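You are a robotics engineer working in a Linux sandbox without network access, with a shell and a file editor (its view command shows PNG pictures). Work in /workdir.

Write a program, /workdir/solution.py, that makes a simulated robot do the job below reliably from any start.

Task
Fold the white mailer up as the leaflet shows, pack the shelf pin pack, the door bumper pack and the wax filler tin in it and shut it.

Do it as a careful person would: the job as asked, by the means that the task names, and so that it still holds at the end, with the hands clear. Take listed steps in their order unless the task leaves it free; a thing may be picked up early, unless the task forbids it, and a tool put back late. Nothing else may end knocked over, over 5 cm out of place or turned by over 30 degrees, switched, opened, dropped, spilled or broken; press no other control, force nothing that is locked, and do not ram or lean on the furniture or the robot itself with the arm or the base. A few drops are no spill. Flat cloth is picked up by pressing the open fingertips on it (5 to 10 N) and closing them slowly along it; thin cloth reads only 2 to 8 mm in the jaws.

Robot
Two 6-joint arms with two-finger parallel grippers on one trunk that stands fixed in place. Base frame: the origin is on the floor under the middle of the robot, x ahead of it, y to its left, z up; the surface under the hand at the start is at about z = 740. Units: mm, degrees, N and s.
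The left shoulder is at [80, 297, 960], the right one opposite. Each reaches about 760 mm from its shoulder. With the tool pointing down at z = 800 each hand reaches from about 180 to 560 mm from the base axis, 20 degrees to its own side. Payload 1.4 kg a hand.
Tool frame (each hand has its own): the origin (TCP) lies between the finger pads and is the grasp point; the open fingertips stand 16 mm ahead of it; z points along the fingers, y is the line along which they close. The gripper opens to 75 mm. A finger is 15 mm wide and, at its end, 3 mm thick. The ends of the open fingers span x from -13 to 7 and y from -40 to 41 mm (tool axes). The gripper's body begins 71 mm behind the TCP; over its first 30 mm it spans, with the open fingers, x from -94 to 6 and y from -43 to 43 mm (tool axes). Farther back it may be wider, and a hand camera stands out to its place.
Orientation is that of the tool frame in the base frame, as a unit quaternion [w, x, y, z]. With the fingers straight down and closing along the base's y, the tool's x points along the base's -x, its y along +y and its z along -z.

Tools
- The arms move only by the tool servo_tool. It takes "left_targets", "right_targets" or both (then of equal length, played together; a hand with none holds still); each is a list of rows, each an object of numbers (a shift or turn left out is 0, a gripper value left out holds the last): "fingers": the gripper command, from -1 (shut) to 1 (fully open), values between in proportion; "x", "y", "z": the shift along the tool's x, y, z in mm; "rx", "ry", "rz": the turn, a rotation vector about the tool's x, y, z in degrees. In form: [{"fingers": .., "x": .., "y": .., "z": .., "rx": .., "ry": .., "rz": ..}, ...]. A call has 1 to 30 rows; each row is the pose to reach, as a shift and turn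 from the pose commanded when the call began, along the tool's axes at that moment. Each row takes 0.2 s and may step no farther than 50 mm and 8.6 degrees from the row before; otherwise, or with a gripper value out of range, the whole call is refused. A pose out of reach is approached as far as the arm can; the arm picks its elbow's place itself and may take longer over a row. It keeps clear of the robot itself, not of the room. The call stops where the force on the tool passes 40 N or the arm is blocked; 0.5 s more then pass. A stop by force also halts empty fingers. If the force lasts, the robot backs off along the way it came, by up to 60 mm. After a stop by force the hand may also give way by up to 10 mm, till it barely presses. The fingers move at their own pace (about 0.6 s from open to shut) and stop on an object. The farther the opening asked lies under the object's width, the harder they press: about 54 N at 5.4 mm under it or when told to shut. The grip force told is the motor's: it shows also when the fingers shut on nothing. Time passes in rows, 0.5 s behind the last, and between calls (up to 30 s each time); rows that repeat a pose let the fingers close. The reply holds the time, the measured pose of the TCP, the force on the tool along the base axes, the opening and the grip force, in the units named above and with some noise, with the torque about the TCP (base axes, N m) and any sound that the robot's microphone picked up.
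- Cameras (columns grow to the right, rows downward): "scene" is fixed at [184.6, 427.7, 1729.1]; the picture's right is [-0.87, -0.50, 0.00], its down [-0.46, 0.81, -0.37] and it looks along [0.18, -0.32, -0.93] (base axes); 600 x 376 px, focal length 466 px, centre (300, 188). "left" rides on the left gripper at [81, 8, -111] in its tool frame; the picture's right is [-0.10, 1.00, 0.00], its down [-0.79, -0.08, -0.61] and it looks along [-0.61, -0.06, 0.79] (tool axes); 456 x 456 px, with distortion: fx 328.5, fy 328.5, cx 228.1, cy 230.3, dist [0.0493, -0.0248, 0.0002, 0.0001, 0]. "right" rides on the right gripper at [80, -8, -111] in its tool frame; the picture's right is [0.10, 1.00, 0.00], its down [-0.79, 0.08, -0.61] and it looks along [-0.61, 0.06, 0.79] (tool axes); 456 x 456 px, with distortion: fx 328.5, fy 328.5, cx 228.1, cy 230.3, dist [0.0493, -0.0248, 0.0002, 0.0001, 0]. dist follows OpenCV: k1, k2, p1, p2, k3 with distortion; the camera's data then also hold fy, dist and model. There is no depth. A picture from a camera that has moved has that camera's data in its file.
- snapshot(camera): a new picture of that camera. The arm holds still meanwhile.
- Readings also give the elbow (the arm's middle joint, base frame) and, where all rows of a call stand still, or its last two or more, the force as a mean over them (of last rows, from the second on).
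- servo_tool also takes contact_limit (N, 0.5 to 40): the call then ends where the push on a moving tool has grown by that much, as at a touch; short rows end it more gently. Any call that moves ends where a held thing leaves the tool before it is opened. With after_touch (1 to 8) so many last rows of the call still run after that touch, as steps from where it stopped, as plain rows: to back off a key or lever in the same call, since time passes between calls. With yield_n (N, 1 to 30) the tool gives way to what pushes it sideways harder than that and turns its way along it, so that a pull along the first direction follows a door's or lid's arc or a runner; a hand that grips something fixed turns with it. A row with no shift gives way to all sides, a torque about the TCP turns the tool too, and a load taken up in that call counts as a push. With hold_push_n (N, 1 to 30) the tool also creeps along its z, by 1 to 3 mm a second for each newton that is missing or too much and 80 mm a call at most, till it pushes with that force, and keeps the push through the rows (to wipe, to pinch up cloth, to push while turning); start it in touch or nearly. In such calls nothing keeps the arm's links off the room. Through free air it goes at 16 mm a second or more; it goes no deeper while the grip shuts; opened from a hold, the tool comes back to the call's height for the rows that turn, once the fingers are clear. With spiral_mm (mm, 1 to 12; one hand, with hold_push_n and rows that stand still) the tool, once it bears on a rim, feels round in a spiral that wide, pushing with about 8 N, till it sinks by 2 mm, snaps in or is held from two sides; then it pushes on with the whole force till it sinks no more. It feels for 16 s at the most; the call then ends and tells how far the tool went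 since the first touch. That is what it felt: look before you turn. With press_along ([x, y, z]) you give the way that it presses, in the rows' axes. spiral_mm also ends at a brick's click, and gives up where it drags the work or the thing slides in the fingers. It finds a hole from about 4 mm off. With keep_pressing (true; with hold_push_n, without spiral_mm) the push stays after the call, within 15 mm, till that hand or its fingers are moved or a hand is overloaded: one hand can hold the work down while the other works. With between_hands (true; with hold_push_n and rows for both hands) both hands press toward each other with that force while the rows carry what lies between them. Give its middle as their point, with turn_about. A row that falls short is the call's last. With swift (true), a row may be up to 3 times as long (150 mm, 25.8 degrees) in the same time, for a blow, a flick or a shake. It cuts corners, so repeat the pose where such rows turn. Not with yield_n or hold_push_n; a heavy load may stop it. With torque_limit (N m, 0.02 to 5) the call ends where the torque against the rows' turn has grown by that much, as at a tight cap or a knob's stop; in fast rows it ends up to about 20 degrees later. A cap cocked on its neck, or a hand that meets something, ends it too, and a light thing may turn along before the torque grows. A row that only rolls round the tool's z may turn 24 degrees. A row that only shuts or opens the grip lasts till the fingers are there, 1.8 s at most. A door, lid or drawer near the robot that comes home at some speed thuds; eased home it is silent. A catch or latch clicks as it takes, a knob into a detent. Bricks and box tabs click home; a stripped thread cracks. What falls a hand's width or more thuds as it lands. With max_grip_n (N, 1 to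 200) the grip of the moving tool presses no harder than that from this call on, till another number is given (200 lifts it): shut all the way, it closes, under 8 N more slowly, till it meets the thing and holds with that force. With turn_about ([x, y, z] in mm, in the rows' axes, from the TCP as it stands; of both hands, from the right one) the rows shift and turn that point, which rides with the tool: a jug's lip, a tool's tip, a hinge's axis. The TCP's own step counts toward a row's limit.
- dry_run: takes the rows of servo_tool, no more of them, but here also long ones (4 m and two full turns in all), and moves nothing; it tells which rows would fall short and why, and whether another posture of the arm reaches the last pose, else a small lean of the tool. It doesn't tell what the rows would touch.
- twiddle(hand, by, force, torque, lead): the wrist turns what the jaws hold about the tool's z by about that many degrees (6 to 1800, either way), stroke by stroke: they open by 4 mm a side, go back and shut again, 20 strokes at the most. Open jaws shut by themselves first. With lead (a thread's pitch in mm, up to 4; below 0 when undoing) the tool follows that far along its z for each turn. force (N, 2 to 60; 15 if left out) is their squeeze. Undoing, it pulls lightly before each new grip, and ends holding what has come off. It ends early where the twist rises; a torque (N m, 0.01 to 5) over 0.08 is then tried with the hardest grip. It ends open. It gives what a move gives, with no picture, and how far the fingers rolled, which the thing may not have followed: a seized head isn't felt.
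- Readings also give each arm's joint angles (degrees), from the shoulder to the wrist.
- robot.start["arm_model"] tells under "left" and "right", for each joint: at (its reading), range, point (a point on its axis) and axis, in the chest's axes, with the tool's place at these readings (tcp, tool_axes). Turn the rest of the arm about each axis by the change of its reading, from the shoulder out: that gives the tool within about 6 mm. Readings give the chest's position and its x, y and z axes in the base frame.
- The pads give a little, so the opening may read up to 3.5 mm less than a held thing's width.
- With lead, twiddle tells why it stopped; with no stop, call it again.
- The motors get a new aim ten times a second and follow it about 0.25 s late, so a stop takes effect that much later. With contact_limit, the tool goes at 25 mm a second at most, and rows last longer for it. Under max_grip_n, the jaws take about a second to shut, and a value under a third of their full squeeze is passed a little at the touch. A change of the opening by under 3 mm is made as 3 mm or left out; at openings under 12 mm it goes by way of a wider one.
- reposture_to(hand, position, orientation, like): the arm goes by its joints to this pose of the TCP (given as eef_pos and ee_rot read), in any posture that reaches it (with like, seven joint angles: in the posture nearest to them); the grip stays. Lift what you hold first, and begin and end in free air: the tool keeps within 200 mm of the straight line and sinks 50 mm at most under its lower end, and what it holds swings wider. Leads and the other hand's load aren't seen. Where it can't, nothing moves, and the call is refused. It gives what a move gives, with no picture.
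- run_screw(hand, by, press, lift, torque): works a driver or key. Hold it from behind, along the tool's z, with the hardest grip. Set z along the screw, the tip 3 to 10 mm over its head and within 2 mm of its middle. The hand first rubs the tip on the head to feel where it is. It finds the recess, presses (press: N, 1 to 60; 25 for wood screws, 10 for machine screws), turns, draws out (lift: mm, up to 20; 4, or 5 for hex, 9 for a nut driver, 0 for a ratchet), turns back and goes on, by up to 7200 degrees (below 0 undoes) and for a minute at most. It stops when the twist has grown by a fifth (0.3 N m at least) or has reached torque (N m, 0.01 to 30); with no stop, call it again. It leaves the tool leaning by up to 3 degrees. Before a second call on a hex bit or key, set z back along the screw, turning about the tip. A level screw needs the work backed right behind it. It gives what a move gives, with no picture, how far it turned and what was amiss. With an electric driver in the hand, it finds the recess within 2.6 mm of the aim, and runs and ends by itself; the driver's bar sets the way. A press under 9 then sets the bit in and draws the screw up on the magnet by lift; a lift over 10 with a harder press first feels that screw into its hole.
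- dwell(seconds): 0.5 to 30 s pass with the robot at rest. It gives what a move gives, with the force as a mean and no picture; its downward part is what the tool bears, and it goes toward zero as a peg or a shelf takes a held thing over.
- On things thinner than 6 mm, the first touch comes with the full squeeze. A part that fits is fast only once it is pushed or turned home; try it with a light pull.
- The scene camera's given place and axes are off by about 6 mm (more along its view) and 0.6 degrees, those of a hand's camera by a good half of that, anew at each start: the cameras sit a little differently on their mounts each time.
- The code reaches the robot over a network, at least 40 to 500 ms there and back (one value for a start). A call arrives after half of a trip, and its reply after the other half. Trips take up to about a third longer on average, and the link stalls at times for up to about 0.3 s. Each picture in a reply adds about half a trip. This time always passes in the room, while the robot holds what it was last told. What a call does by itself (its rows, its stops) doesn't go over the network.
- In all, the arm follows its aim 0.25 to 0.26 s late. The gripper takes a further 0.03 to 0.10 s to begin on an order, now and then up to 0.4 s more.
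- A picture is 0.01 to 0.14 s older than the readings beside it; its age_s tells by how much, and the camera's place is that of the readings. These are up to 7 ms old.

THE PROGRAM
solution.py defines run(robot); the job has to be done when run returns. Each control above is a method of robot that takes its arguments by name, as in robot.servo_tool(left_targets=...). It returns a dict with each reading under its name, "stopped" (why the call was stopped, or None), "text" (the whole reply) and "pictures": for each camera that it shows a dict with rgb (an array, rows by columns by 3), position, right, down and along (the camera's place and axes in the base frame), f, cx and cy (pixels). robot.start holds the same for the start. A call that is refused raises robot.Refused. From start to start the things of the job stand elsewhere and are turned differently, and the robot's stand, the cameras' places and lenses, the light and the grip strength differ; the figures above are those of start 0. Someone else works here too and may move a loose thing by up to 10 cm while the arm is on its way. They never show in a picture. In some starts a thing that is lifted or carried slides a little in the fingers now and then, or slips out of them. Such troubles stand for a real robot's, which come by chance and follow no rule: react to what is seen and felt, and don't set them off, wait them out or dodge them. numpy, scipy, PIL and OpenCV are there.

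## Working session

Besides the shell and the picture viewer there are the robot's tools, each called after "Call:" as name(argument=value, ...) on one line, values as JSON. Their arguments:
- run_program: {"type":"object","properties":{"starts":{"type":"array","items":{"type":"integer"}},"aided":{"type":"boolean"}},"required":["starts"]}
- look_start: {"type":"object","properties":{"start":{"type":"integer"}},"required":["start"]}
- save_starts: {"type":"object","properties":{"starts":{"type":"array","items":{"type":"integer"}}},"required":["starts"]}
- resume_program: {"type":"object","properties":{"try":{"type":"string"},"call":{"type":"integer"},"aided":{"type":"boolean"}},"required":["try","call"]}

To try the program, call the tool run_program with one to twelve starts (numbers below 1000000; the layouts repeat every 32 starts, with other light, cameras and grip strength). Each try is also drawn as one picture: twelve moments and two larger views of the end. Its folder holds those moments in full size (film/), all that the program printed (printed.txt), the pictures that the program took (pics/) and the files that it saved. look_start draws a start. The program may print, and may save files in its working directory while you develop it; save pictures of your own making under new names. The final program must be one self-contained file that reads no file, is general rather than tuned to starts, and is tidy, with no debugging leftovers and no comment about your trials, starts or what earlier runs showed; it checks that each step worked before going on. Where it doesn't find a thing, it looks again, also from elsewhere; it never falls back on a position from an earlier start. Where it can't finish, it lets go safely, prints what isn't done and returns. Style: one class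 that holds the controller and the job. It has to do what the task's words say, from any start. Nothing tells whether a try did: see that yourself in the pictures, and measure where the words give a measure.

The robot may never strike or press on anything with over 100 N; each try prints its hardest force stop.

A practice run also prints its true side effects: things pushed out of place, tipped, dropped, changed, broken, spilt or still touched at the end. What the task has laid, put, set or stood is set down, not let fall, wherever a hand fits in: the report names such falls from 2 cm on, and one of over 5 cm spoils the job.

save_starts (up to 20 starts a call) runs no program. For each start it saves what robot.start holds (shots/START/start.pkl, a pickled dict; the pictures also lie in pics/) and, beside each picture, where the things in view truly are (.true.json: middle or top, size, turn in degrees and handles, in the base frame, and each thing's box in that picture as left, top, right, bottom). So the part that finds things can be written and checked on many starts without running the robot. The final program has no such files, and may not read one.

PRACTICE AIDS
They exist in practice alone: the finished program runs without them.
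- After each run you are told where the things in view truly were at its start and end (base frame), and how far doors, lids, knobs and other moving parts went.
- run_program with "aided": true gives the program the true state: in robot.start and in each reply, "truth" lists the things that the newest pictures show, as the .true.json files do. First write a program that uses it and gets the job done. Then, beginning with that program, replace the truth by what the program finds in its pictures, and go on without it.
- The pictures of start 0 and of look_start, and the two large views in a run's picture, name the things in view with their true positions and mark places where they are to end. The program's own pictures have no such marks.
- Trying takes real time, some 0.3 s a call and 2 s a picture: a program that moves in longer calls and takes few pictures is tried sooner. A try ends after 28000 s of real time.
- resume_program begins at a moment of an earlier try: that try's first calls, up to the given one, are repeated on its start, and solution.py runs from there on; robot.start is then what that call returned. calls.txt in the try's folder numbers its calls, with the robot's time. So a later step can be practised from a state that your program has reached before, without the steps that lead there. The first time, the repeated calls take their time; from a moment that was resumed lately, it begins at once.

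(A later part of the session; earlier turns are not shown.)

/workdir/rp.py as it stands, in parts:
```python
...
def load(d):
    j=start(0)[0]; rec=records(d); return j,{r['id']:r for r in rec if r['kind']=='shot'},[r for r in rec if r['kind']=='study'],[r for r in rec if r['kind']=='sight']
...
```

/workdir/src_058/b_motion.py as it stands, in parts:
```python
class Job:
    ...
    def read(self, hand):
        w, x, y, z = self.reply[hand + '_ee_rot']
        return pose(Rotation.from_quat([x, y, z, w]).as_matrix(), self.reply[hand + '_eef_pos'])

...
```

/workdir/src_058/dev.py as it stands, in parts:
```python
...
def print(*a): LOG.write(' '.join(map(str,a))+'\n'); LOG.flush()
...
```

```bash
cd /workdir && cat src/f_lid.py; grep -n -i "out of reach" runs/058_start1003/printed.txt | cut -c1-700 | head; sed -n 408,420p runs/058_start1003/calls.txt | cut -c1-300
```

```text
    # ---------------------------------------------------------------- shutting

    def pin(self, hand):
        """Holds the box down with shut fingers laid on the front end of a side wall."""
        def at(rise=0.0):
            side = 90 + 105 * SIGN[hand]
            return self.box @ shift(-80 * SIGN[hand], -34, 69 + rise) @ tool(side + 110 * SIGN[hand], 57, side)

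        if norm(self.force[hand]):
            return
        self.approach(hand, lambda: at(14), 0, max_grip_n=20)
        self.move(hand, at(10))
        self.settle(hand)
        self.move(hand, at(), step=5)
        self.press(hand, 9)
        self.note('pinned', hand)

    def fold_wing(self, hand):
        name = hand + ' wing'

        def at(a, back=0.0):
            H = self.hinge(name)
            up = np.sign(H[2, 1])
            return H @ ry(-a) @ shift(36, up * 82) @ rx(-90 * up) @ tool(0, 38) @ shift(z=-back)

        self.approach(hand, lambda: at(self.angle[name], 45), 40, 185, name)
        self.twist(hand, name, at)
        self.look(hand)

    def step_wings(self):
        for hand, other in ((R, L), (L, R)):
            if self.angle[hand + ' wing'] >= 82:
                continue
            self.take_wall(hand)
            x, y, yaw = {L: (378, 30, -95), R: (372, -12, -81)}[hand]
            self.carry([hand], [(max(x, self.near + 42), y, yaw)])
            self.let_go(hand, 30, 40)
            self.move(hand, shift(0, 60 * SIGN[hand], 20) @ self.aim(hand))
            self.look(hand, doubt=8)
            self.pin(other)
            for _ in range(3):
                if self.angle[hand + ' wing'] < 82:
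                    self.fold_wing(hand)
            if self.angle[hand + ' wing'] < 82:
                raise Trouble(f'the {hand} wing does not stay in')
            self.fix(hand + ' wing', self.angle[hand + ' wing'])
            if hand == R:
                self.park(R, L)

    def step_tuck(self):
        def at(lid, a, back=0.0, along=0):
            H = self.hinge('tuck', {**self.angle, 'lid': lid})
            return self.across(H, (38 + back) * cos(a), (38 + back) * sin(a), a - 90, along, 40)

        if self.angle['tuck'] > 35:
            return
        self.pin(R)
        self.approach(L, lambda: at(self.angle['lid'], self.angle['tuck'], 14, -100), 50, height=215)
        lid, start = self.angle['lid'], self.angle['tuck']
        self.move(L, at(lid, start), step=14)
        self.take(L, 35)
        self.move(L, [at(*stage) for stage in np.linspace((lid, start), (-14, 90), 16)[1:]], wait=1)
        self.note('over', L)
        self.dwell(7)
        self.move(L, [at(*stage) for stage in np.linspace((-14, 90), (3, 47), 7)[1:]])
        self.fingers(L, 30)
        self.move(L, at(3, 47, 28))
        self.bent('lid', 0, 4)
        self.bent('tuck', 46, 8)
        self.look(L, R)
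        self.move(L, shift(-20, 0, 25) @ self.aim(L))
        if self.angle['tuck'] <= 35:
            raise Trouble('the tuck takes no crease')

    def jaws(self, lid, bend, depth, slack=0.0, reach=34):
        """Tool pose and opening with one fingertip on the tuck and the other behind the lid,
        `depth` under their crease."""
        near, far = apply(ry(-bend), (reach, 0, -1.5))[::2], np.array([-depth, -1.5 - slack])
        H = self.hinge('tuck', {**self.angle, 'lid': lid})
        return self.across(H, *near, heading(far - near), 0, 32, norm(far - near) / 2), norm(far - near)

    def thumb(self, lid, tilt=0, gap=58):
        """Tool pose with one fingertip on the lid and the other free before it."""
        H = self.hinge('tuck', {**self.angle, 'lid': lid})
        return self.across(H, -36, -1.5, tilt - lid - 90, 0, 32, -gap / 2)

    def lower_lid(self):
        """Clamps the tuck under the lid between the fingers and leads it down behind the front wall."""
        def follow(down, *stages):
            poses, gaps = zip(*(self.jaws(max(angle, min(angle + lid - 3, 58)), *rest) for angle, *rest in stages))
            self.move(L, list(poses), gap=list(gaps), force=(0, 0, -down), step=5, swing=3, wait=1)
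            self.note(f'{stages[-1]}', L)

        self.pin(R)
        lid, bend = self.angle['lid'], self.angle['tuck']
        first = (bend, -34 * cos(bend), 14)
        T, gap = self.jaws(lid, *first)
        self.travel({L: shift(-50, 0, 40) @ T}, {L: gap}, 215, max_grip_n=40)
        self.move(L, [shift(-20, 0, 32) @ T, shift(z=14) @ T])
        self.settle(L)
        closing = [(12, 72, -10, 15), (12, 90, 0, 15), (13, 105, 11, 12), (15, 120, 23, 6), (18, 135, 35), (18, 140, 36)]
        follow(0, (2, *first), (10, bend + 8, -34 * cos(bend + 8), 14))
        follow(2, *(stage for stage in closing if stage[1] > min(bend + 8, 130)))
        if apply(self.actual(L), TIP)[2] > apply(self.aim(L), TIP)[2] + 24:
            self.bent('lid', lid)
            self.bent('tuck', 50)
            raise Trouble('a finger is caught on the edge of the lid')
        follow(2, (26, 132, 36), (36, 124, 36))
        self.travel({R: shift(0, -60, 30) @ self.aim(R)}, height=85)
        follow(3, (50, 118, 36), (62, 115, 36))
        follow(3, (74, 112, 36))
        T = self.aim(L)
        self.close_in({L: T}, (6, 6, 12))
        self.note('closed in', L)
        lead = self.aim(L) @ inv(T)
        self.bent('lid', 50)
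        self.bent('tuck', 76)
        self.move(L, [lead @ self.thumb(75, 25, 48), lead @ self.thumb(76, 10)], gap=[48, 58], step=4, swing=3, wait=1)
        self.note('released', L)
        self.move(L, [lead @ self.thumb(82), lead @ self.thumb(90)], step=4, swing=3, wait=1)

    def step_lid(self):
        """Shuts the lid, presses it home and sees whether it stays."""
        if self.angle['lid'] < 62 and self.doubt['lid'] <= 4:
            self.lower_lid()
        else:
            self.approach(L, lambda: shift(z=25) @ self.thumb(self.angle['lid']), 58, 170)
            self.move(L, [self.thumb(a) for a in np.linspace(self.angle['lid'], 90, 5)], step=4, swing=3, wait=1)
        self.note('down', L)
        self.press(L, 7, 5)
        self.press(L, 15, 6)
        self.note('pressed', L)
        height = apply(self.actual(L), TIP)[2] - TABLE
        self.move(L, shift(z=70) @ self.aim(L), force=(0, 0, 0), step=8)
        self.park(R)
        self.fix('lid', 91)
        self.fix('tuck', 88)
        with suppress(Trouble):
            if 55 < height < 72 and self.look(L, doubt=8) > 0.52:
                return self.park(L)
        self.bent('lid', 52)
        self.bent('tuck', 58)
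        raise Trouble('the lid does not stay shut')

    # ---------------------------------------------------------------- the job

    def withdraw(self):
        """Sets down or lets go of what the hands hold and takes them aside."""
        self.told = dict.fromkeys(SIGN)
        for hand in SIGN:
            with suppress(Trouble):
                self.relax(hand)
        if self.load and self.gap[R] == 0 and self.holds(self.load[0]):
            with suppress(Trouble):
                self.move(R, [self.raised(self.aim(R), 100), self.gate()], by_joints=True, step=24)
                self.put(*self.load, 55)
        self.load = None
        for hand in SIGN:
            if not self.parked(hand):
                tip = apply(inv(self.box) @ self.aim(hand), TIP)
                with suppress(Trouble):
                    self.let_go(hand, 75 if tip[2] > 72 else min(75, self.opening(hand) + 22))
                for height in (120, 180, 235) if norm(tip[:2]) < 130 else (120,):        # out over the lid
                    with suppress(Trouble):
                        self.move(hand, self.raised(self.aim(hand), height), step=15)
                self.park(hand, height=0)

    def recover(self):
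        """Finds out anew how the mailer and the things lie."""
        self.withdraw()
        if self.left:
            self.doubt = dict.fromkeys(self.doubt, 20)
            with suppress(Trouble):
                self.look(doubt=16)
            hand = L if self.box[1, 3] > 0 else R
            self.face(hand, apply(self.box, (0, 0, 30)), 190)
            self.look(hand, doubt=12)
            with suppress(Trouble):
                self.measure(hand, *self.doubt)
            self.withdraw()

    def attempt(self, step):
        """Carries out a step, anew if it meets with trouble."""
        for tries in range(1, 4):
            try:
                if tries > 1:
                    self.recover()
                return step()
            except (Trouble, self.robot.Refused) as trouble:
                self.troubled(trouble)
                if tries == 3:
                    raise

    def run(self):
        """Takes the steps in their order. If one fails for good, lets go and tells what is not done."""
        steps = [(self.step_calibrate, 'find the blank and the things'),
                 (self.step_clear, 'make room'),
                 (self.step_turn, 'turn the blank'),
                 (self.step_front, 'raise the front wall'),
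                 (self.step_carry, 'bring the blank before both hands'),
                 (self.step_front_ears, 'fold the front ears in'),
                 (self.step_crease_sides, 'crease the sides'),
                 (self.step_back_ears, 'fold the back ears in'),
                 (self.step_left_side, 'raise the back wall and lock the left side'),
                 (self.step_right_side, 'lock the right side'),
                 (self.step_pack, 'pack the things'),
                 (self.step_wings, "fold the lid's wings in"),
                 (self.step_tuck, 'crease the tuck'),
                 (self.step_lid, 'shut the lid')]
        for k, (step, _) in enumerate(steps):
            try:
                self.attempt(step)
            except (Trouble, self.robot.Refused) as trouble:
                with suppress(Trouble, self.robot.Refused):
                    self.withdraw()
                print(f'Gave up: {trouble}. Not done: {", ".join(words for _, words in steps[k:])}.')
                return
        print('The mailer is folded, packed and shut.')


def run(robot):
    Job(robot).run()
408 703.0 s servo_tool
409 704.8 s servo_tool
410 705.8 s servo_tool
411 706.8 s servo_tool
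412 708.7 s servo_tool
413 710.6 s servo_tool
414 713.1 s servo_tool
415 714.5 s servo_tool
416 714.6 s snapshot
417 714.9 s snapshot
418 715.0 s snapshot
419 716.3 s servo_tool
420 717.3 s servo_tool
```

```bash
cd /workdir && grep -h "TROUBLE" runs/05[4-8]_start*/log.txt | sed 's/^ *\[[0-9]*\] TROUBLE //' | sed 's/:[0-9]*//g; s/\[[^]]*\]//' | cut -c1-190 | sort | uniq -c | sort -rn | head -50
```

```text
      8 the lid does not stay shut @ step_lid
      6 the mailer is not to be seen @ study study look recover
      6 injected @ note follow lower_lid step_lid
      4 the lid flap is not to be seen @ measure step_lid
      3 the mailer is not to be seen @ study study calibrate calibrate step_calibrate
      2 there is no room to fold the blank @ step_clear
      2 the right hand has not got hold of the card @ take latch roll_side step_right_side
      2 left hand out of reach, approached as far as the arm can row 3 (row 3 the arm would meet the robot's body; s @ press pin step_wings
      2 injected @ note lower_lid step_lid
      1 the right side does not click into its slots @ roll_side step_right_side
      1 the right back ear flap takes no crease @ crease stand_up step_back_ears
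      1 the mailer is not to be seen @ study study look roll_side step_right_side
      1 the mailer is not to be seen @ study study look pack step_pack
      1 the mailer is not to be seen @ study study look measure step_lid
      1 the left hand cannot reach  @ solve travel approach step_lid
      1 stopped in row 21 (left hand) the arm was blocked; the commanded pose is now the measured one @ stand_up step_back_ears
      1 stopped in row 17 (left hand) the force on the tool passed its limit at 40 N (the readings are from after the @ travel approach step_lid
      1 stopped in row 11 (left hand) the force on the tool passed its limit at 40 N (the readings are from after the @ pinch_up crease stand_up step_front
      1 stopped in row 1 (left hand) the force on the tool passed its limit at 40 N (the readings are from after the  @ pinch_up crease step_crease_sides
      1 stopped in row 1 (left hand) the force on the tool passed its limit at 40 N (the readings are from after the  @ pinch_up crease stand_up step_front
      1 right hand out of reach, approached as far as the arm can row 1 (row 1 the arm can't take that pose from thi @ fingers latch roll_side step_right_side
      1 left hand out of reach, approached as far as the arm can row 2 (row 2 the arm would meet the robot's body; s @ press pin step_wings
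```

```bash
cd /workdir && cat src/a_math.py
```

```text
"""Folds a roll-end mailer from its flat blank, packs three things in it and shuts it.

Units are mm, degrees and N. The box frame stands on the table under the middle of the
mailer's floor, with +y toward the lid; its +x side is called right. A hinge frame has x
along the unfolded flap, y along the crease and z toward the inside of the box.
"""
import re
from contextlib import suppress
from itertools import islice, product
from types import SimpleNamespace

import cv2
import numpy as np
from scipy.spatial.transform import Rotation

L, R = 'left', 'right'
SIGN = {L: 1, R: -1}
TABLE = 740.0
TIP = np.array([2.5, 0.0, 16.0])                    # middle between the fingertips, tool frame
PALM = np.array([6.0, 0.0, -71.0])                  # front edge of the gripper's body
LIMITS = np.array([[-148, 173], [-88, 118], [2, 175], [-88, 88], [2, 178], [-118, 118]], float)
BACKLASH = np.array([0.14, 0.05, 0, 0.05, 0.08, 0.05])   # how far each joint trails its motor ...
STICTION = np.array([0.38, 0.9, 0.7, 0.5, 0.28, 0.42]) + BACKLASH      # ... and its aim
GEARING = np.array([0.993] * 5 + [1])                    # degrees that a joint turns for each that is read
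HOME = np.array([20, 40, 70, 60, 90, 0.0])               # a posture in the middle of the work
STIFFNESS = np.array([80.0, 80, 80, 10, 10, 10])         # N m per radian
DOWN = np.diag([-1.0, 1, -1])
PINS, BUMPERS, TIN = 'shelf pin pack', 'door bumper pack', 'wax filler tin'
SIZES = {PINS: (45, 70, 18), BUMPERS: (42, 60, 17), TIN: (48, 48, 18)}
HUES = {PINS: (133, 15, 0.14),                      # direction of log(red, blue over green), its leeway,
        BUMPERS: (309, 19, 0.26),                   # and its least strength
        TIN: (220, 22, 0.16)}
BERTHS = {PINS: (-42, 0, -90, (28, 32), -9),        # place in the box, the hand's heading there, how far it may
          BUMPERS: (28, -19, 0, (18, 36), -3),      # lean that way, and its tilt away from the nearest wall
          TIN: (36, 29, -90, (40, 40), 3)}


def sin(a):
    return np.sin(np.radians(a))


def cos(a):
    return np.cos(np.radians(a))


def wrap(a):
    return (a + 180) % 360 - 180


def norm(v):
    return np.linalg.norm(v, axis=-1)


def heading(v):
    return np.degrees(np.arctan2(v[1], v[0]))


def pose(rot=np.eye(3), p=(0, 0, 0)):
    T = np.eye(4)
    T[:3, :3], T[:3, 3] = rot, p
    return T


def shift(x=0, y=0, z=0):
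    return pose(p=(x, y, z))


def rx(a):
    return pose([[1, 0, 0], [0, cos(a), -sin(a)], [0, sin(a), cos(a)]])


def ry(a):
    return pose([[cos(a), 0, sin(a)], [0, 1, 0], [-sin(a), 0, cos(a)]])


def rz(a):
    return pose([[cos(a), -sin(a), 0], [sin(a), cos(a), 0], [0, 0, 1]])


def turn(v):
    return pose(Rotation.from_rotvec(np.radians(v)).as_matrix())


def awry(error):
    """The pose for a shift and a turn, given as six numbers."""
    return shift(*error[:3]) @ turn(error[3:6])


def turn_of(T):
    return np.degrees(Rotation.from_matrix(T[:3, :3]).as_rotvec())


def inv(T):
    return pose(T[:3, :3].T, -T[:3, :3].T @ T[:3, 3])


def apply(T, p):
    return np.asarray(p, float) @ T[:3, :3].T + T[:3, 3]


def blend(A, B, t):
    """The tool pose a share t of the way from A to B, with the fingertips going straight."""
    T = A @ turn(t * turn_of(inv(A) @ B))
    return shift(*((1 - t) * apply(A, TIP) + t * apply(B, TIP) - apply(T, TIP))) @ T


def flat(x, y, yaw):
    return shift(x, y, TABLE) @ rz(yaw)


def unflat(T):
    return np.array([T[0, 3], T[1, 3], heading(T[:3, 0])])


def tool(camera, lean=0, toward=0):
    """Tool pose with the fingertips at the origin, pointing down, the camera at heading
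    `camera`; its body then leans by `lean` to the heading `toward`."""
    return rz(toward) @ ry(lean) @ rz(camera - toward - 180) @ pose(DOWN) @ shift(*-TIP)


def links(hand, q):
    """Frames of the six joints and of the tool."""
    s = SIGN[hand]
    steps = [shift(60, 300 * s, 960) @ rz(-s * q[0]), shift(20) @ ry(q[1]),
             shift(z=264) @ ry(q[2] - 90), shift(245, 0, 60) @ ry(q[3] - 90),
             shift(z=-74) @ rx(s * (q[4] - 90)), rz(s * q[5]) @ pose(DOWN), shift(44, 0, 166.3)]
    frames = [steps[0]]
    for step in steps[1:]:
        frames.append(frames[-1] @ step)
    return frames


def forward(hand, q):
    return links(hand, q)[-1]


def inverse(hand, T):
    """Joint angles for a tool pose, and how much room is left till the arm is stretched out."""
    s = SIGN[hand]
    w = apply(T, [-44, 0, -166.3]) - [60, 300 * s, 960]
    azimuth = heading(w)
    local = rz(-azimuth) @ T
    yaw = np.degrees(np.arcsin(np.clip(local[1, 2], -1, 1)))
    pitch = heading([-local[2, 2], -local[0, 2]])
    roll = heading((rx(-yaw) @ ry(-pitch) @ local @ pose(DOWN))[:3, 0])
    out, up = norm(w[:2]) - 20 + 74 * sin(pitch), w[2] + 74 * cos(pitch)
    upper, fore, span = 264, np.hypot(245, 60), np.hypot(out, up)
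    inner = np.clip((upper ** 2 + span ** 2 - fore ** 2) / (2 * upper * span), -1, 1)
    bend = np.clip((span ** 2 - upper ** 2 - fore ** 2) / (2 * upper * fore), -1, 1)
    shoulder = heading([up, out]) - np.degrees(np.arccos(inner))
    elbow = np.degrees(np.arccos(bend)) + heading([245, 60])
    q = np.array([-s * azimuth, shoulder, elbow, pitch - shoulder - elbow + 180, 90 + s * yaw, s * roll])
    return q, (upper + fore - span) / 2


def jacobian(hand, q, point):
    """Metres that a point of the tool moves per radian of each joint."""
    s, F = SIGN[hand], links(hand, q)
    axes = [-s * F[0][:3, 2], F[1][:3, 1], F[2][:3, 1], F[3][:3, 1], s * F[4][:3, 0], -s * F[5][:3, 2]]
    return np.cross(axes, apply(F[6], point) - [f[:3, 3] for f in F[:6]]).T / 1000


def spheres(hand, F):
    """Middles and radii of balls that roughly cover the hand, its camera and the forearm with link frames F."""
    middles = list(apply(F[6], [[0, 0, 0], [81, 8 * SIGN[hand], -111], [-44, 0, -60], [-44, 0, -120]]))
    middles += [F[4][:3, 3], F[3][:3, 3], (F[2][:3, 3] + F[3][:3, 3]) / 2]
    return np.array(middles), np.array([20, 30, 62, 55, 48, 45, 45])


def headroom(T):
    """How high the gripper's body and its camera stay over the table."""
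    corners = [(x, y, -71) for x in (-94, 6) for y in (-43, 43)] + [(102, y, z) for y in (-29, 29) for z in (-99, -129)]
    return apply(T, corners)[:, 2].min() - TABLE


def clearance(q):
    """Least gap between the two arms, and between either and the robot's own bench or shoulders."""
    balls = [spheres(hand, links(hand, angles)) for hand, angles in q.items()]
    gaps = [(np.hypot(np.maximum(p[:, 0] - 165, 0), np.maximum(p[:, 2] - 845, 0)) - r).min() for p, r in balls]
    gaps += [(np.hypot(p[:4, 0] - 60, abs(p[:4, 1]) - 300) - r[:4] - 55).min() for p, r in balls]
    if len(balls) == 2:
        (a, ra), (b, rb) = balls
        gaps.append((norm(a[:, None] - b) - ra[:, None] - rb).min())
    return min(gaps)


def build_panels():
    """name: (parent, hinge frame in the parent's frame, outline in its own frame)."""
    def mirrored(half):
        return half + [(x, -y) for x, y in half[::-1]]

    def sided(points, s):
        return [(x, s * y) for x, y in points][::s]

    ear = [(0, 2.6), (55.9, 3.4), (55.9, 46.7), (31.5, 60.2), (0, 62.4)]
    wing = [(0, 1.6), (18.7, 7.6), (28.7, 15.6), (38.7, 27.1), (55.5, 52.8), (55.5, 92.8), (0, 112.6)]
    panels = {
        'floor': (None, shift(z=1.5), mirrored([(-93.2, -61.5), (93.2, -61.5)])),
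        'front': ('floor', shift(y=-61.5) @ rz(-90),
                  mirrored([(0, -90), (64.3, -90), (64.3, -11.2), (56.4, -7.9), (53.1, -0.1)])),
        'back': ('floor', shift(y=61.5) @ rz(90), mirrored([(0, -90), (64.9, -90)])),
        'lid': ('back', shift(64.9), mirrored([(0, -81.3), (119.9, -81.3)])),
        'tuck': ('lid', shift(119.9), mirrored([(0, -77), (36.7, -76.2), (51, -70.3), (56.9, -56)]))}
    for side, s in ((R, 1), (L, -1)):
        panels[side + ' outer'] = ('floor', shift(93.2 * s) @ rz(90 - 90 * s), mirrored([(0, -62.7), (65, -62.7)]))
        panels[side + ' top'] = (side + ' outer', shift(65), mirrored([(0, -58.7), (6.8, -58.7)]))
        panels[side + ' inner'] = (side + ' top', shift(6.8), mirrored([(0, -58.6), (61.5, -55.7)]))
        panels[side + ' front ear'] = ('front', shift(y=90 * s) @ rz(90 * s), sided(ear, -s))
        panels[side + ' back ear'] = ('back', shift(y=-90 * s) @ rz(-90 * s), sided(ear, s))
        panels[side + ' wing'] = ('lid', shift(y=-81.3 * s) @ rz(-90 * s), sided(wing, s))
    return panels


PANELS = build_panels()
```

```bash
cd /workdir && cat > t64.py <<'E'
import pickle, numpy as np, sys
np.set_printoptions(precision=1,suppress=True,linewidth=200)
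f=open(sys.argv[1]+'/rec.pkl','rb')
a,b=int(sys.argv[2]),int(sys.argv[3])
while True:
    try: k=pickle.load(f)
    except EOFError: break
    if k['kind']=='shot' and a<=k['id'][0]<=b:
        r=k['reply']; print(k['id'], r['time_s'], r['right_joint angles'], r['right_eef_pos'], r['right_elbow'], '|', r['left_joint angles'])
E
ls runs/058_start1003; python3 t64.py runs/058_start1003 400 420; grep -l "can't take that pose" runs/*/log.txt runs/*/printed.txt 2>/dev/null | head; grep -h -o "the arm can't take that pose[^)]*)" -r runs/*/printed.txt runs/*/log.txt | sort | uniq -c | head
```

```text
calls.txt
film
film.png
log.txt
pics
printed.txt
rec.pkl
solution.py
states.pkl
(402, 'scene') 688.6 [43.1, 22.9, 0.0, 98.9, 26.5, 102.3, 46.2] [401.9, 14.2, 901.5] [150.0, -215.9, 1203.0] | [19.3, 20.1, 0.0, 156.3, -47.6, 103.1, 17.4]
(403, 'right') 688.6 [43.1, 22.9, 0.0, 98.9, 26.5, 102.3, 46.2] [401.9, 14.2, 901.5] [150.0, -215.9, 1203.0] | [19.3, 20.1, 0.0, 156.3, -47.6, 103.1, 17.4]
(416, 'scene') 714.5 [54.3, 40.4, 0.0, 106.7, -3.4, 124.1, 43.5] [397.8, 53.5, 784.6] [171.9, -145.1, 1161.0] | [19.7, 20.2, 0.0, 156.1, -47.6, 104.3, 18.3]
(417, 'left') 714.5 [54.3, 40.4, 0.0, 106.7, -3.4, 124.1, 43.5] [397.8, 53.5, 784.6] [171.9, -145.1, 1161.0] | [19.7, 20.2, 0.0, 156.1, -47.6, 104.3, 18.3]
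(418, 'right') 714.5 [54.3, 40.4, 0.0, 106.7, -3.4, 124.1, 43.5] [397.8, 53.5, 784.6] [171.9, -145.1, 1161.0] | [19.7, 20.2, 0.0, 156.1, -47.6, 104.3, 18.3]
runs/058_start1003/log.txt
```

```bash
cd /workdir && for s in 1011 186 187 188 189 190 191 192 193 194 195; do echo "-- $s: $(grep -c TROUBLE runs/058_start$s/log.txt) troubles"; grep -E "TROUBLE|40 N|blocked" runs/058_start$s/log.txt | cut -c1-200; sed -n '/^== lid/,$p' runs/058_start$s/log.txt | grep -E "\(62|\(74|closed in|released|down|pressed|look step_lid|== end" | cut -c1-150; done
```

```text
-- 1011: 0 troubles
[604] (62, 115, 36) l [3 -36 99] e[3 -7 1] F[1 1 2] g38.9/3 lid:60 tuck:107
[605] (74, 112, 36) l [2 -43 73] e[2 -8 -5] F[1 1 3] g39.7/4 lid:76 tuck:104
[607] closed in l [-3 -36 73] e[-4 -12 -12] F[0 -1 2] g41.8/0 B(379,38,-96,0) tuck:100
[608] released l [-7 -46 81] e[-8 -9 -9] F[-1 -1 0] g58.9/0
[609] down l [-7 -48 69] e[-7 -8 -6] F[0 1 3] g58.9/0 lid:88 tuck:92
[611] pressed l [-9 -49 62] e[-9 -9 -13] F[0 -2 13] g58.7/0 lid:91 tuck:88
[616] look step_lid 0.82 
== end [618] t=1198
-- 186: 0 troubles
[600] (62, 115, 36) l [5 -36 100] e[5 -6 2] F[0 0 4] g39.2/2 lid:60 tuck:104
[601] (74, 112, 36) l [7 -40 77] e[7 -5 -2] F[1 1 3] g42.2/1 B(393,34,-93,0) front:90 lid:73 tuck:102
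[603] closed in l [-3 -35 77] e[1 -7 -5] F[0 -3 3] g39.6/2 B(396,39,-94,0)
[604] released l [-7 -43 81] e[-3 -2 -5] F[-2 -1 1] g58.8/0 lid:75
[605] down l [-6 -47 67] e[-2 -2 -4] F[-1 -1 2] g58.8/0 lid:88 tuck:91
[607] pressed l [-8 -50 61] e[-4 -5 -10] F[0 -2 12] g58.8/0 lid:91 tuck:88
[612] look step_lid 0.82  B(393,41,-94,0)
== end [614] t=1062
-- 187: 0 troubles
  [65] !! stopped in row 10 (right hand): the arm was blocked (hand on something 
[582] (62, 115, 36) l [2 -30 101] e[2 0 3] F[1 1 2] g38.8/4 li:102 tuck:119 lid:58
[583] (74, 112, 36) l [0 -38 74] e[0 -3 -4] F[2 1 3] g39.8/3 tuck:113 lid:75
[585] closed in l [-3 -36 74] e[-6 -5 -9] F[0 -2 2] g40.4/2 B(378,37,-95,0) tuck:109
[586] released l [-6 -42 82] e[-9 1 -6] F[-1 -1 1] g58.1/0 tuck:101
[587] down l [-6 -45 68] e[-9 2 -5] F[1 0 4] g58.0/0 tuck:91 lid:89
[589] pressed l [-9 -47 62] e[-11 -1 -10] F[1 -1 14] g58.0/0 tuck:88 lid:91
[594] look step_lid 0.81  B(377,39,-95,0)
== end [596] t=988
-- 188: 0 troubles
[588] (62, 115, 36) l [-1 -36 98] e[-1 -6 0] F[2 2 2] g40.8/2 B(370,37,-93,0) lid:60 tuck:112
[589] (74, 112, 36) l [-2 -46 73] e[-2 -11 -6] F[1 2 2] g40.8/3 lid:77 tuck:106
[591] closed in l [-3 -40 75] e[-9 -17 -14] F[0 0 -1] g40.2/0 B(376,38,-93,0) tuck:101
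[592] released l [-5 -47 82] e[-11 -11 -12] F[0 -2 0] g58.5/0
[593] down l [-4 -48 70] e[-10 -9 -8] F[0 0 3] g58.2/0 front:89 lid:88 tuck:92
[595] pressed l [-6 -50 63] e[-12 -11 -15] F[0 0 13] g58.2/0 lid:91 tuck:88
[600] look step_lid 0.65 e[1.1 8.5 0. ] 
== end [602] t=1130
-- 189: 0 troubles
[653] (62, 115, 36) l [3 -27 104] e[3 3 6] F[1 2 2] g38.8/2 lid:57 tuck:117
[654] (74, 112, 36) l [0 -39 75] e[0 -4 -3] F[-1 0 2] g40.0/2 lid:76 tuck:107
[656] closed in l [-3 -36 77] e[-6 -5 -6] F[-2 -1 1] g39.8/1 B(380,35,-94,0) tuck:102
[657] released l [-6 -41 83] e[-9 2 -6] F[-1 -2 0] g58.8/0 tuck:101
[658] down l [-6 -43 69] e[-9 3 -4] F[0 0 3] g58.8/0 lid:88 tuck:91
[660] pressed l [-7 -46 63] e[-10 1 -10] F[-2 -3 13] g58.8/0 lid:91 tuck:88
[665] look step_lid 0.79 
== end [667] t=1068
-- 190: 0 troubles
[555] (62, 115, 36) l [2 -34 97] e[2 -4 -1] F[1 2 2] g39.8/3 lid:60 tuck:114
[556] (74, 112, 36) l [2 -42 71] e[2 -7 -7] F[0 0 3] g39.8/3 lid:77 tuck:108
[558] closed in l [-3 -37 75] e[-6 -12 -14] F[-1 -3 1] g39.8/1 B(385,35,-94,0) lid:76 tuck:101
[559] released l [-8 -45 82] e[-10 -7 -12] F[-1 -2 0] g56.3/0
[560] down l [-7 -49 69] e[-9 -7 -10] F[-2 -1 3] g59.1/0 lid:87 tuck:92
[562] pressed l [-10 -51 62] e[-12 -9 -17] F[0 -2 11] g59.1/0 lid:91 tuck:88
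[567] look step_lid 0.64 e[ 0.7  8.9 -0.1] 
== end [569] t=945
-- 191: 0 troubles
[572] (62, 115, 36) l [4 -30 101] e[4 0 3] F[2 2 1] g39.0/3 B(372,32,-94,0) lid:58 tuck:117
[573] (74, 112, 36) l [2 -41 72] e[2 -5 -6] F[0 1 3] g39.9/2 lid:77 tuck:107
[575] closed in l [-3 -36 73] e[-4 -11 -14] F[-1 -2 2] g40.9/0 B(381,35,-95,0) tuck:100
[576] released l [-9 -45 81] e[-10 -7 -11] F[0 -2 0] g58.9/0
[577] down l [-6 -44 70] e[-7 -3 -7] F[1 1 4] g58.9/0 lid:88 tuck:92
[579] pressed l [-9 -43 63] e[-10 -2 -13] F[0 -1 14] g58.9/0 lid:91 tuck:88
[584] look step_lid 0.71 e[ -1.9 -16.4   0.6] rt=80(-5~0) ri=100(+6~0) 
== end [586] t=1071
-- 192: 0 troubles
[623] (62, 115, 36) l [2 -33 98] e[2 -3 0] F[2 2 1] g40.9/0 lid:61 tuck:105
[624] (74, 112, 36) l [1 -39 75] e[1 -4 -3] F[0 0 1] g40.9/1 lid:74 tuck:101
[626] closed in l [-3 -37 75] e[-6 -8 -8] F[-3 -1 1] g40.9/0
[627] released l [-5 -43 82] e[-8 -1 -6] F[0 -1 0] g58.0/0
[628] down l [-3 -46 69] e[-6 0 -4] F[0 0 3] g58.0/0 lid:87 tuck:92
[630] pressed l [-5 -48 62] e[-9 -3 -12] F[-1 -1 12] g57.8/0 lid:91 tuck:88
[635] look step_lid 0.80 rt=80(+3~0)  back:91
== end [637] t=1062
-- 193: 0 troubles
[614] (62, 115, 36) l [4 -35 101] e[4 -5 4] F[1 0 2] g38.5/3 lid:60 tuck:115
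[615] (74, 112, 36) l [2 -43 74] e[2 -8 -4] F[1 1 2] g40.3/3 lid:77 tuck:109
[617] closed in l [-2 -37 74] e[-2 -12 -10] F[-1 -2 3] g40.3/2 B(382,41,-95,0) tuck:102
[618] released l [-8 -45 81] e[-8 -7 -7] F[-1 -2 1] g58.3/0 lid:78 tuck:100
[619] down l [-7 -47 69] e[-7 -6 -4] F[-1 0 3] g58.3/0 front:89 lid:90 tuck:90
[621] pressed l [-8 -49 65] e[-8 -8 -9] F[0 0 16] g58.3/0 lid:91 tuck:88
[626] look step_lid 0.80 e[ 0.7 -3.1  0.9] 
== end [628] t=1248
-- 194: 0 troubles
[599] (62, 115, 36) l [4 -32 102] e[4 -2 4] F[2 1 1] g40.0/3 lid:57 tuck:112
[600] (74, 112, 36) l [3 -43 78] e[3 -7 -1] F[2 0 3] g40.0/2 lid:73 tuck:104
[602] closed in l [-6 -38 75] e[-5 -11 -9] F[0 0 -2] g42.6/0 B(375,37,-93,0) lid:76 tuck:100
[603] released l [-8 -46 81] e[-7 -7 -7] F[-1 -2 0] g57.6/0
[604] down l [-6 -47 69] e[-5 -4 -4] F[0 0 3] g57.6/0 lid:88 tuck:92
[606] pressed l [-7 -51 62] e[-6 -8 -11] F[0 0 14] g57.6/0 lid:91 tuck:88
[611] look step_lid 0.81 
== end [613] t=1329
-- 195: 0 troubles
[556] (62, 115, 36) l [2 -35 98] e[2 -6 0] F[3 1 2] g38.7/3 lid:60 tuck:104
[557] (74, 112, 36) l [1 -40 74] e[1 -5 -4] F[0 1 2] g42.6/1 B(379,37,-95,0) lid:74 li:101 tuck:102
[559] closed in l [-4 -38 75] e[-7 -11 -12] F[-1 0 0] g41.4/0
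[560] released l [-8 -46 83] e[-11 -6 -9] F[0 -2 0] g58.6/0
[561] down l [-6 -46 70] e[-9 -3 -6] F[0 -1 3] g58.6/0 lid:85 tuck:94
[563] pressed l [-9 -49 60] e[-12 -6 -17] F[2 1 12] g58.6/0 lid:91 tuck:88
[568] look step_lid 0.70 e[ -0.3 -20.6   0.4] rt=80(+3~0) lw=86(-3~0) 
== end [570] t=944
```

```bash
cd /workdir
sed -n 556,590p runs/057_start1003/calls.txt | tr '\n' ';'; cat mk.py; ls ex
```

```text
556 948.4 s dwell;557 950.4 s servo_tool;558 951.7 s servo_tool;559 952.5 s servo_tool;560 952.7 s snapshot;561 952.9 s snapshot;562 953.1 s snapshot;563 954.9 s servo_tool;564 957.3 s servo_tool;565 958.5 s servo_tool;566 959.4 s servo_tool;567 960.2 s servo_tool;568 962.8 s servo_tool;569 967.1 s servo_tool;570 969.5 s servo_tool;571 970.7 s servo_tool;572 971.9 s servo_tool;573 975.0 s servo_tool;574 976.8 s servo_tool;575 978.0 s servo_tool;576 979.1 s servo_tool;577 982.0 s servo_tool;578 984.3 s servo_tool;579 985.9 s servo_tool;580 987.7 s servo_tool;581 990.3 s servo_tool;582 993.5 s servo_tool;583 995.0 s servo_tool;584 995.1 s snapshot;585 995.2 s snapshot;586 996.9 s servo_tool;587 997.9 s servo_tool;588 999.2 s servo_tool;589 1000.2 s servo_tool;590 1001.0 s servo_tool;# mk.py [first [until [try [statename]]]] [-v]: build dev solution.py ; -v = no fixing by truth
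import sys,glob,pickle,os
a=[x for x in sys.argv[1:] if x[:1]!='-']+['']*4
src=''.join(open(f).read() for f in sorted(glob.glob('src/[a-f]_*.py')))
if '-f' in sys.argv:
    import re
    src=re.sub(r'^ *self\.(note\(|report\(|troubled\().*\n','',src,flags=re.M).replace('''Refused) as trouble:
                if tries''','''Refused):
                if tries''')
    open('solution.py','w').write(src); sys.exit()
st=None
if a[2]:
    d=glob.glob(f'runs/{a[2]}*')[0]; st=pickle.load(open(d+'/states.pkl','rb'))[a[3] or a[0]]; print('resume',os.path.basename(d),'call',pickle.loads(st)['n'])
open('solution.py','w').write(src+f'\nSTATE={st!r}\nFIRST={a[0]!r}\nUNTIL={a[1]!r}\nFIX=False\n'+open('src/dev.py').read()+''.join(open(f'ex/{x[2:]}.py').read() for x in sys.argv if x[:2]=='-x'))
cal.py
e1.py
e10.py
e11.py
e12.py
e13.py
e14.py
e15.py
e16.py
e17.py
e18.py
e2.py
e3.py
e4.py
e5.py
e6.py
e7.py
e8.py
e9.py
inj.py
p1.py
x1.py
x2.py
```

```bash
cd /workdir && cat > solution.py <<'E'
def run(robot):
    out=open('log.txt','w')
    for cam in ('scene','left','right'):
        r=robot.snapshot(camera=cam)
        out.write(cam+' '+' '.join(f"{t['name'][13:]}={t['now']:.0f}" for t in r.get('truth',[]) if 'now' in t)+'\n')
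    for t in r.get('truth',[]):
        if 'now' not in t: out.write(str({k:t[k] for k in t if k in('name','centre','yaw','tilt')})+'\n')
    out.write(str({k:r[k] for k in r if k.startswith('left')})+'\n')
E
```

```text
(no output)
```

Call:
resume_program(try="057_start1003", call=573, aided=true)

```text
start 1003: the program ran to its end; ended at 976 s after 3 calls; force stops 0; side effects: wj mailer lid is still touched; wj mailer flap is still touched; picture: runs/059_start1003/film.png
truly, at the start (base frame, mm): white mailer middle [381.0, 138.0, 741.0], turned -106.0 degrees; shelf pin pack middle [522.0, -171.0, 749.0], turned 137.0 degrees; white mailer inside top [385.0, 137.0, 743.0], turned -106.0 degrees; door bumper pack middle [425.0, -126.0, 748.0], turned 149.0 degrees; wax filler tin middle [296.0, -186.0, 749.0], turned -93.0 degrees; spin cap middle [270.0, -495.0, 755.0], turned 0.0 degrees; spin cap middle [270.0, -561.0, 755.0], turned 0.0 degrees; white mailer front wall middle [291.0, 163.0, 741.0], turned to 0.0 degrees (shut 90.0, open 0.0); white mailer right front ear middle [260.0, 50.0, 741.0], turned to -0.0 degrees (shut 90.0, open 0.0); white mailer right outer wall middle [347.0, 17.0, 741.0], turned to 0.0 degrees (shut 90.0, open 0.0); yellow square tile middle [363.0, -400.0, 745.0], turned -90.0 degrees; blue square tile middle [285.0, -400.0, 745.0], turned -90.0 degrees; white mailer right wall top middle [337.0, -18.0, 741.0], turned to 0.0 degrees (shut 90.0, open 0.0); setting board middle [455.0, -595.0, 766.0], turned -90.0 degrees; white mailer back wall middle [472.0, 113.0, 741.0], turned to -0.0 degrees (shut 90.0, open 0.0); white mailer left front ear middle [323.0, 276.0, 741.0], turned to -0.0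 degrees (shut 90.0, open 0.0)
truly, at the end (base frame, mm): white mailer middle [376.0, 33.0, 741.0], turned -94.0 degrees; shelf pin pack middle [382.0, 68.0, 752.0], turned 86.0 degrees; door bumper pack middle [354.0, 9.0, 751.0], turned 176.0 degrees; white mailer tuck flap middle [318.0, 37.0, 828.0], turned to 95.1 degrees (shut 90.0, open 0.0); white mailer lid middle [381.0, 32.0, 831.0], turned to 64.8 degrees (shut 90.0, open 0.0); white mailer front wall middle [314.0, 37.0, 774.0], turned to 89.5 degrees (shut 90.0, open 0.0); white mailer right wall top middle [370.0, -57.0, 807.0], turned to 81.6 degrees (shut 90.0, open 0.0); white mailer right lid wing middle [365.0, -49.0, 809.0], turned to 89.5 degrees (shut 90.0, open 0.0); white mailer left lid wing middle [376.0, 115.0, 809.0], turned to 89.4 degrees (shut 90.0, open 0.0); white mailer right outer wall middle [370.0, -61.0, 774.0], turned to 89.6 degrees (shut 90.0, open 0.0); white mailer right inner wall middle [370.0, -54.0, 775.0], turned to 97.7 degrees (shut 90.0, open 0.0); white mailer left wall top middle [382.0, 123.0, 807.0], turned to 84.6 degrees (shut 90.0, open 0.0); white mailer left inner wall middle [382.0, 119.0, 775.0], turned to 94.7 degrees (shut 90.0, open 0.0); white mailer left outer wall middle [382.0, 126.0, 774.0], turned to 89.6 degrees (shut 90.0, open 0.0); white mailer back wall middle [437.0, 28.0, 774.0], turned to 91.2 degrees (shut 90.0, open 0.0); black liner middle [400.0, -285.0, 747.0], turned 0.0 degrees
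truly, parts that move: white mailer front wall turns from 90 (shut) to 0 (open) degrees: 0 at the start, 0 to 149.8 on the way, 89.5 at the end; white mailer right front ear turns from 90 (shut) to 0 (open) degrees: -0 at the start, -33.7 to 153.6 on the way, 89.6 at the end; white mailer right outer wall turns from 90 (shut) to 0 (open) degrees: 0 at the start, -2.5 to 90.4 on the way, 89.6 at the end; white mailer right wall top turns from 90 (shut) to 0 (open) degrees: 0 at the start, -0.3 to 84.5 on the way, 81.6 at the end; white mailer back wall turns from 90 (shut) to 0 (open) degrees: -0 at the start, -0.4 to 91.2 on the way, 91.2 at the end; white mailer left front ear turns from 90 (shut) to 0 (open) degrees: -0 at the start, -33.7 to 153.4 on the way, 89.5 at the end; white mailer left inner wall turns from 90 (shut) to 0 (open) degrees: 0 at the start, 0 to 135.9 on the way, 94.7 at the end; white mailer left wall top turns from 90 (shut) to 0 (open) degrees: 0 at the start, -0.4 to 88.3 on the way, 84.6 at the end
```

```bash
cd /workdir && cat runs/059_start1003/log.txt | cut -c1-900; ls runs/059_start1003/pics | tail; cat montage.py | head -20
```

```text
scene tuck flap=95 lid=65 front wall=90 right wall top=82 right lid wing=90 left lid wing=89 right front ear=90 right outer wall=90 right inner wall=98 left wall top=85 left front ear=90 right back ear=90
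left tuck flap=95 lid=65 front wall=90 right wall top=82 left lid wing=89 left wall top=85 left outer wall=90
right tuck flap=95 lid=65 front wall=90 right wall top=82 right lid wing=90 left lid wing=89 right outer wall=90 right inner wall=98 left wall top=85 left inner wall=95 left outer wall=90 back wall=91
{'name': 'white mailer', 'centre': [376.0, 33.0, 741.0], 'yaw': -94.0, 'tilt': 0}
{'name': 'shelf pin pack', 'centre': [382.0, 68.0, 752.0], 'yaw': 86.0, 'tilt': 0}
{'name': 'door bumper pack', 'centre': [354.0, 9.0, 751.0], 'yaw': 176.0, 'tilt': 0}
{'name': 'black liner', 'centre': [400.0, -285.0, 747.0], 'yaw': 0.0, 'tilt': 0}
{}
630_scene.json
630_scene.png
631_left.json
631_left.png
632_right.json
632_right.png
import sys, cv2, numpy as np
def montage(files, out, cols, scale=1.0, labels=None):
    ims=[cv2.imread(f) if isinstance(f,str) else f for f in files]
    h=max(i.shape[0] for i in ims); w=max(i.shape[1] for i in ims)
    rows=(len(ims)+cols-1)//cols
    M=np.zeros((rows*h,cols*w,3),np.uint8)
    for k,i in enumerate(ims):
        i=i.copy()
        lab=labels[k] if labels else (files[k].split('/')[-1] if isinstance(files[k],str) else str(k))
        cv2.putText(i,lab,(4,14),0,0.5,(0,255,255),1)
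        M[k//cols*h:k//cols*h+i.shape[0],k%cols*w:k%cols*w+i.shape[1]]=i
    if scale!=1: M=cv2.resize(M,None,fx=scale,fy=scale,interpolation=cv2.INTER_AREA if scale<1 else cv2.INTER_CUBIC)
    cv2.imwrite(out,M)
if __name__=='__main__':
    montage(sys.argv[4:],sys.argv[1],int(sys.argv[2]),float(sys.argv[3]))
```

```bash
cd /workdir && python3 montage.py v/a.png 2 1.3 runs/059_start1003/pics/631_left.png runs/059_start1003/pics/632_right.png
```

```text
(no output)
```

View /workdir/v/a.png

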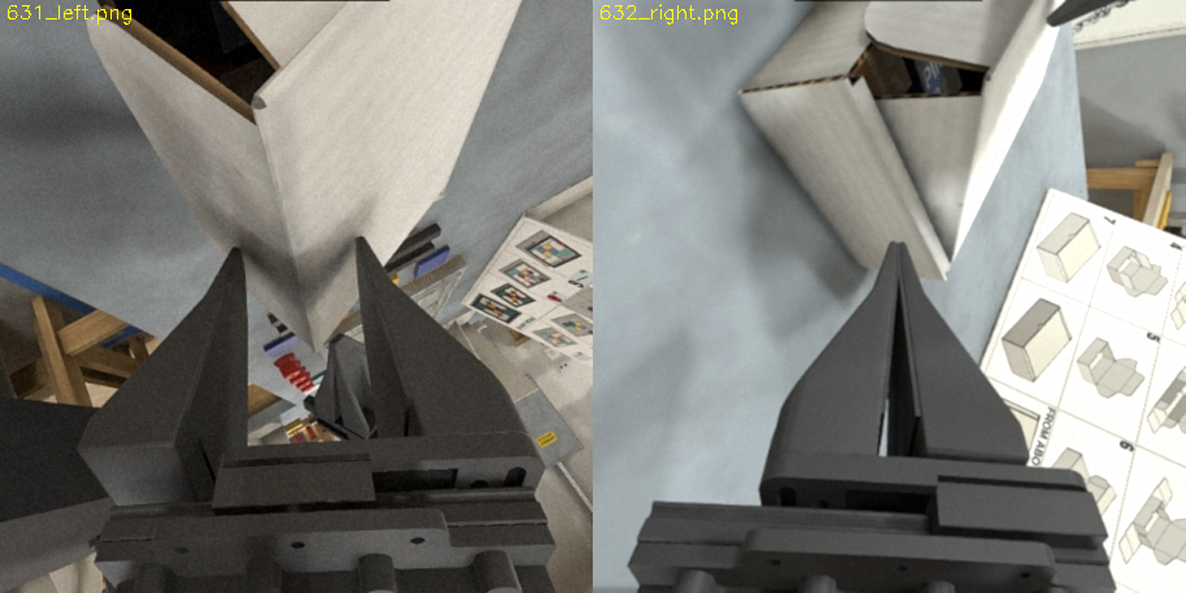

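```bash
cd /workdir; grep -l "does not click" runs/05[4-8]*/log.txt; for d in runs/056_start*; do echo "-- $d"; sed -n '/^== lid/,$p' $d/log.txt | grep -E "TROUBLE|\(62|pressed|== end|Trouble" | cut -c1-130; done; cat ex/inj.py
```

```text
runs/054_start125/log.txt
-- runs/056_start156
  [557] TROUBLE injected @ note:1985 follow:1750 lower_lid:1766 step_lid:1783
[605] (62, 115, 36) l [5 -25 106] e[5 4 8] F[2 2 2] g38.6/2 lid:52 tuck:126
[612] pressed l [-5 -46 62] e[-4 2 -5] F[-1 -1 18] g58.9/0
== end [619] t=1200
-- runs/056_start158
[553] (62, 115, 36) l [2 -36 97] e[2 -6 -1] F[0 2 2] g38.3/2 lid:61 tuck:115
[560] pressed l [-6 -51 63] e[-13 -11 -20] F[2 3 11] g56.5/0 lid:91 tuck:89
== end [567] t=951
-- runs/056_start160
[667] (62, 115, 36) l [5 -35 101] e[5 -6 3] F[2 1 2] g40.2/2 lid:60 tuck:101
[674] pressed l [-6 -49 61] e[-6 -4 -9] F[-1 -1 16] g56.4/0 lid:91 tuck:88
== end [681] t=1164
-- runs/056_start161
[673] (62, 115, 36) l [3 -22 107] e[3 8 9] F[1 1 1] g39.1/2 lid:52 tuck:129
  [674] TROUBLE injected @ note:1985 follow:1750 lower_lid:1769 step_lid:1783
  [693] TROUBLE the mailer is not to be seen @ study:790 study:1935 look:771 recover:1833
  [707] TROUBLE the mailer is not to be seen @ study:790 study:1935 look:771 recover:1833
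Trouble('the mailer is not to be seen')
-- runs/056_start162
[604] (62, 115, 36) l [3 -35 101] e[3 -5 3] F[1 3 1] g39.4/3 B(368,35,-93,0) lid:57 tuck:113
[611] pressed l [-4 -53 62] e[-8 -12 -15] F[1 0 11] g58.2/0 lid:91 tuck:88
== end [618] t=1170
-- runs/056_start164
[622] (62, 115, 36) l [4 -31 104] e[4 -1 6] F[1 1 3] g38.6/3 lid:57 tuck:115
  [626] TROUBLE injected @ note:1985 lower_lid:1777 step_lid:1783
[669] pressed l [-2 -53 63] e[-2 -2 -5] F[-1 -1 17] g58.1/0
== end [674] t=1168
-- runs/056_start167
  [599] TROUBLE injected @ note:1985 follow:1750 lower_lid:1766 step_lid:1783
[647] (62, 115, 36) l [2 -28 103] e[2 2 5] F[1 1 2] g40.3/3 lid:56 tuck:115
[654] pressed l [-8 -48 61] e[-10 1 -10] F[1 -1 14] g58.8/0 lid:91 tuck:88
== end [661] t=1134
-- runs/056_start168
[604] (62, 115, 36) l [7 -31 106] e[7 -1 8] F[2 2 1] g39.0/2 B(371,35,-92,0) lid:54 tuck:120
  [608] TROUBLE injected @ note:1985 lower_lid:1777 step_lid:1783
[654] pressed l [1 -55 64] e[1 -3 -4] F[-2 -1 17] g57.7/0 lid:91 tuck:88
== end [659] t=1050
-- runs/056_start170
  [609] TROUBLE injected @ note:1985 follow:1750 lower_lid:1766 step_lid:1783
  [628] TROUBLE the mailer is not to be seen @ study:790 study:1935 look:771 recover:1833
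  [643] TROUBLE the mailer is not to be seen @ study:790 study:1935 look:771 recover:1833
Trouble('the mailer is not to be seen')
-- runs/056_start173
[595] (62, 115, 36) l [2 -34 100] e[2 -4 2] F[0 0 0] g39.0/4 lid:58 tuck:112
[602] pressed l [-9 -49 62] e[-10 -9 -14] F[-1 -2 12] g57.5/0 lid:91 tuck:88
== end [609] t=1156
-- runs/056_start180
  [597] TROUBLE injected @ note:1985 follow:1750 lower_lid:1766 step_lid:1783
[644] (62, 115, 36) l [3 -34 99] e[3 -4 1] F[0 2 3] g39.1/3 lid:59 tuck:110
[651] pressed l [-6 -48 62] e[-10 -5 -17] F[0 1 11] g57.4/0 lid:91 tuck:88
== end [658] t=1085
-- runs/056_start184
[587] (62, 115, 36) l [4 -28 107] e[4 2 9] F[2 3 1] g39.4/3 B(371,32,-94,0) lid:52 tuck:123
  [588] TROUBLE injected @ note:1985 follow:1750 lower_lid:1769 step_lid:1783
[629] pressed l [-1 -51 62] e[-1 0 -5] F[-1 -1 17] g57.9/0 lid:91 tuck:88
== end [634] t=1323

_note=Dev.note
def note(s,tag,hand=None):
    _note(s,tag,hand)
    if not hasattr(s,'inject'):
        k=int(abs(s.robot.start['pictures']['scene']['position'][0])*10)%len(INJ); s.inject=list(INJ[k]); print('  inject',s.inject)
    step=[f.name for f in traceback.extract_stack() if f.name.startswith('step_')]
    for i in s.inject:
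        if step and step[0]=='step_'+i[0] and str(tag).startswith(i[1]): s.inject.remove(i); raise Trouble('injected')
Dev.note=note
INJ=[[],[('lid','(74, 112')],[('lid','(36, 124')],[('lid','released')]]
```

```bash
cd /workdir && cat > t65.py <<'E'
import glob,re
for side,a,b in (('L','== left_side','== right_side'),('R','== right_side','== pack')):
    out=[]
    for f in sorted(glob.glob('runs/05[4-8]_start*/log.txt')):
        t=open(f).read()
        if a not in t: continue
        s=t.split(a)[1].split(b)[0]
        n=len(re.findall(r'\] 6 [lr] ',s)); j=len(re.findall(r'\] jaws ',s))
        last=re.findall(r'\] (\d\d) [lr] ',s)
        out.append(f"{n}/{j}/{last[-1] if last else '-'}"+('T' if 'TROUBLE' in s else '')+(f'({f[5:8]}:{f[14:-8]})' if n>1 or 'TROUBLE' in s else ''))
    print(side,' '.join(out))
E
python3 t65.py
```

```text
L 1/1/18 1/1/18 1/2/18 1/4/22 1/1/18 1/1/22 1/1/18 1/1/18 1/2/18 1/1/22 1/1/25 1/1/18 1/2/18 1/1/13 1/1/22 1/1/18 1/2/22 1/2/22 1/1/13 1/1/22 1/1/13 1/2/18 1/1/18 1/1/22 1/1/22 1/1/22 1/1/18 1/3/22 1/1/18 1/1/22 1/1/18 1/2/18 1/5/22 3/7/25(056:180) 1/1/18 1/1/18 1/5/22 1/5/22 1/3/18 1/1/18 1/1/18 1/1/18 1/1/13 1/1/18 1/1/18 1/3/18 1/2/22
R 1/1/22 1/1/18 1/1/22 1/2/22 1/1/18 1/1/18 1/1/22 1/1/25 1/1/22 1/2/18 6/26/18T(054:125) 1/1/22 1/2/28 1/1/18 1/1/22 1/1/22 1/2/18 1/2/18 1/1/22 1/1/18 1/1/22 1/1/22 1/1/22T(055:159) 1/1/18 1/1/22 1/1/22 1/1/22 1/2/18 1/1/22 1/1/22 1/1/22 1/1/18 1/1/18 1/3/22 1/1/22 1/1/-T(058:1003) 1/3/18 1/3/22 1/1/25 1/1/22 1/1/25 1/1/22 1/1/22 1/1/18 1/1/18 1/1/22 1/1/18
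```

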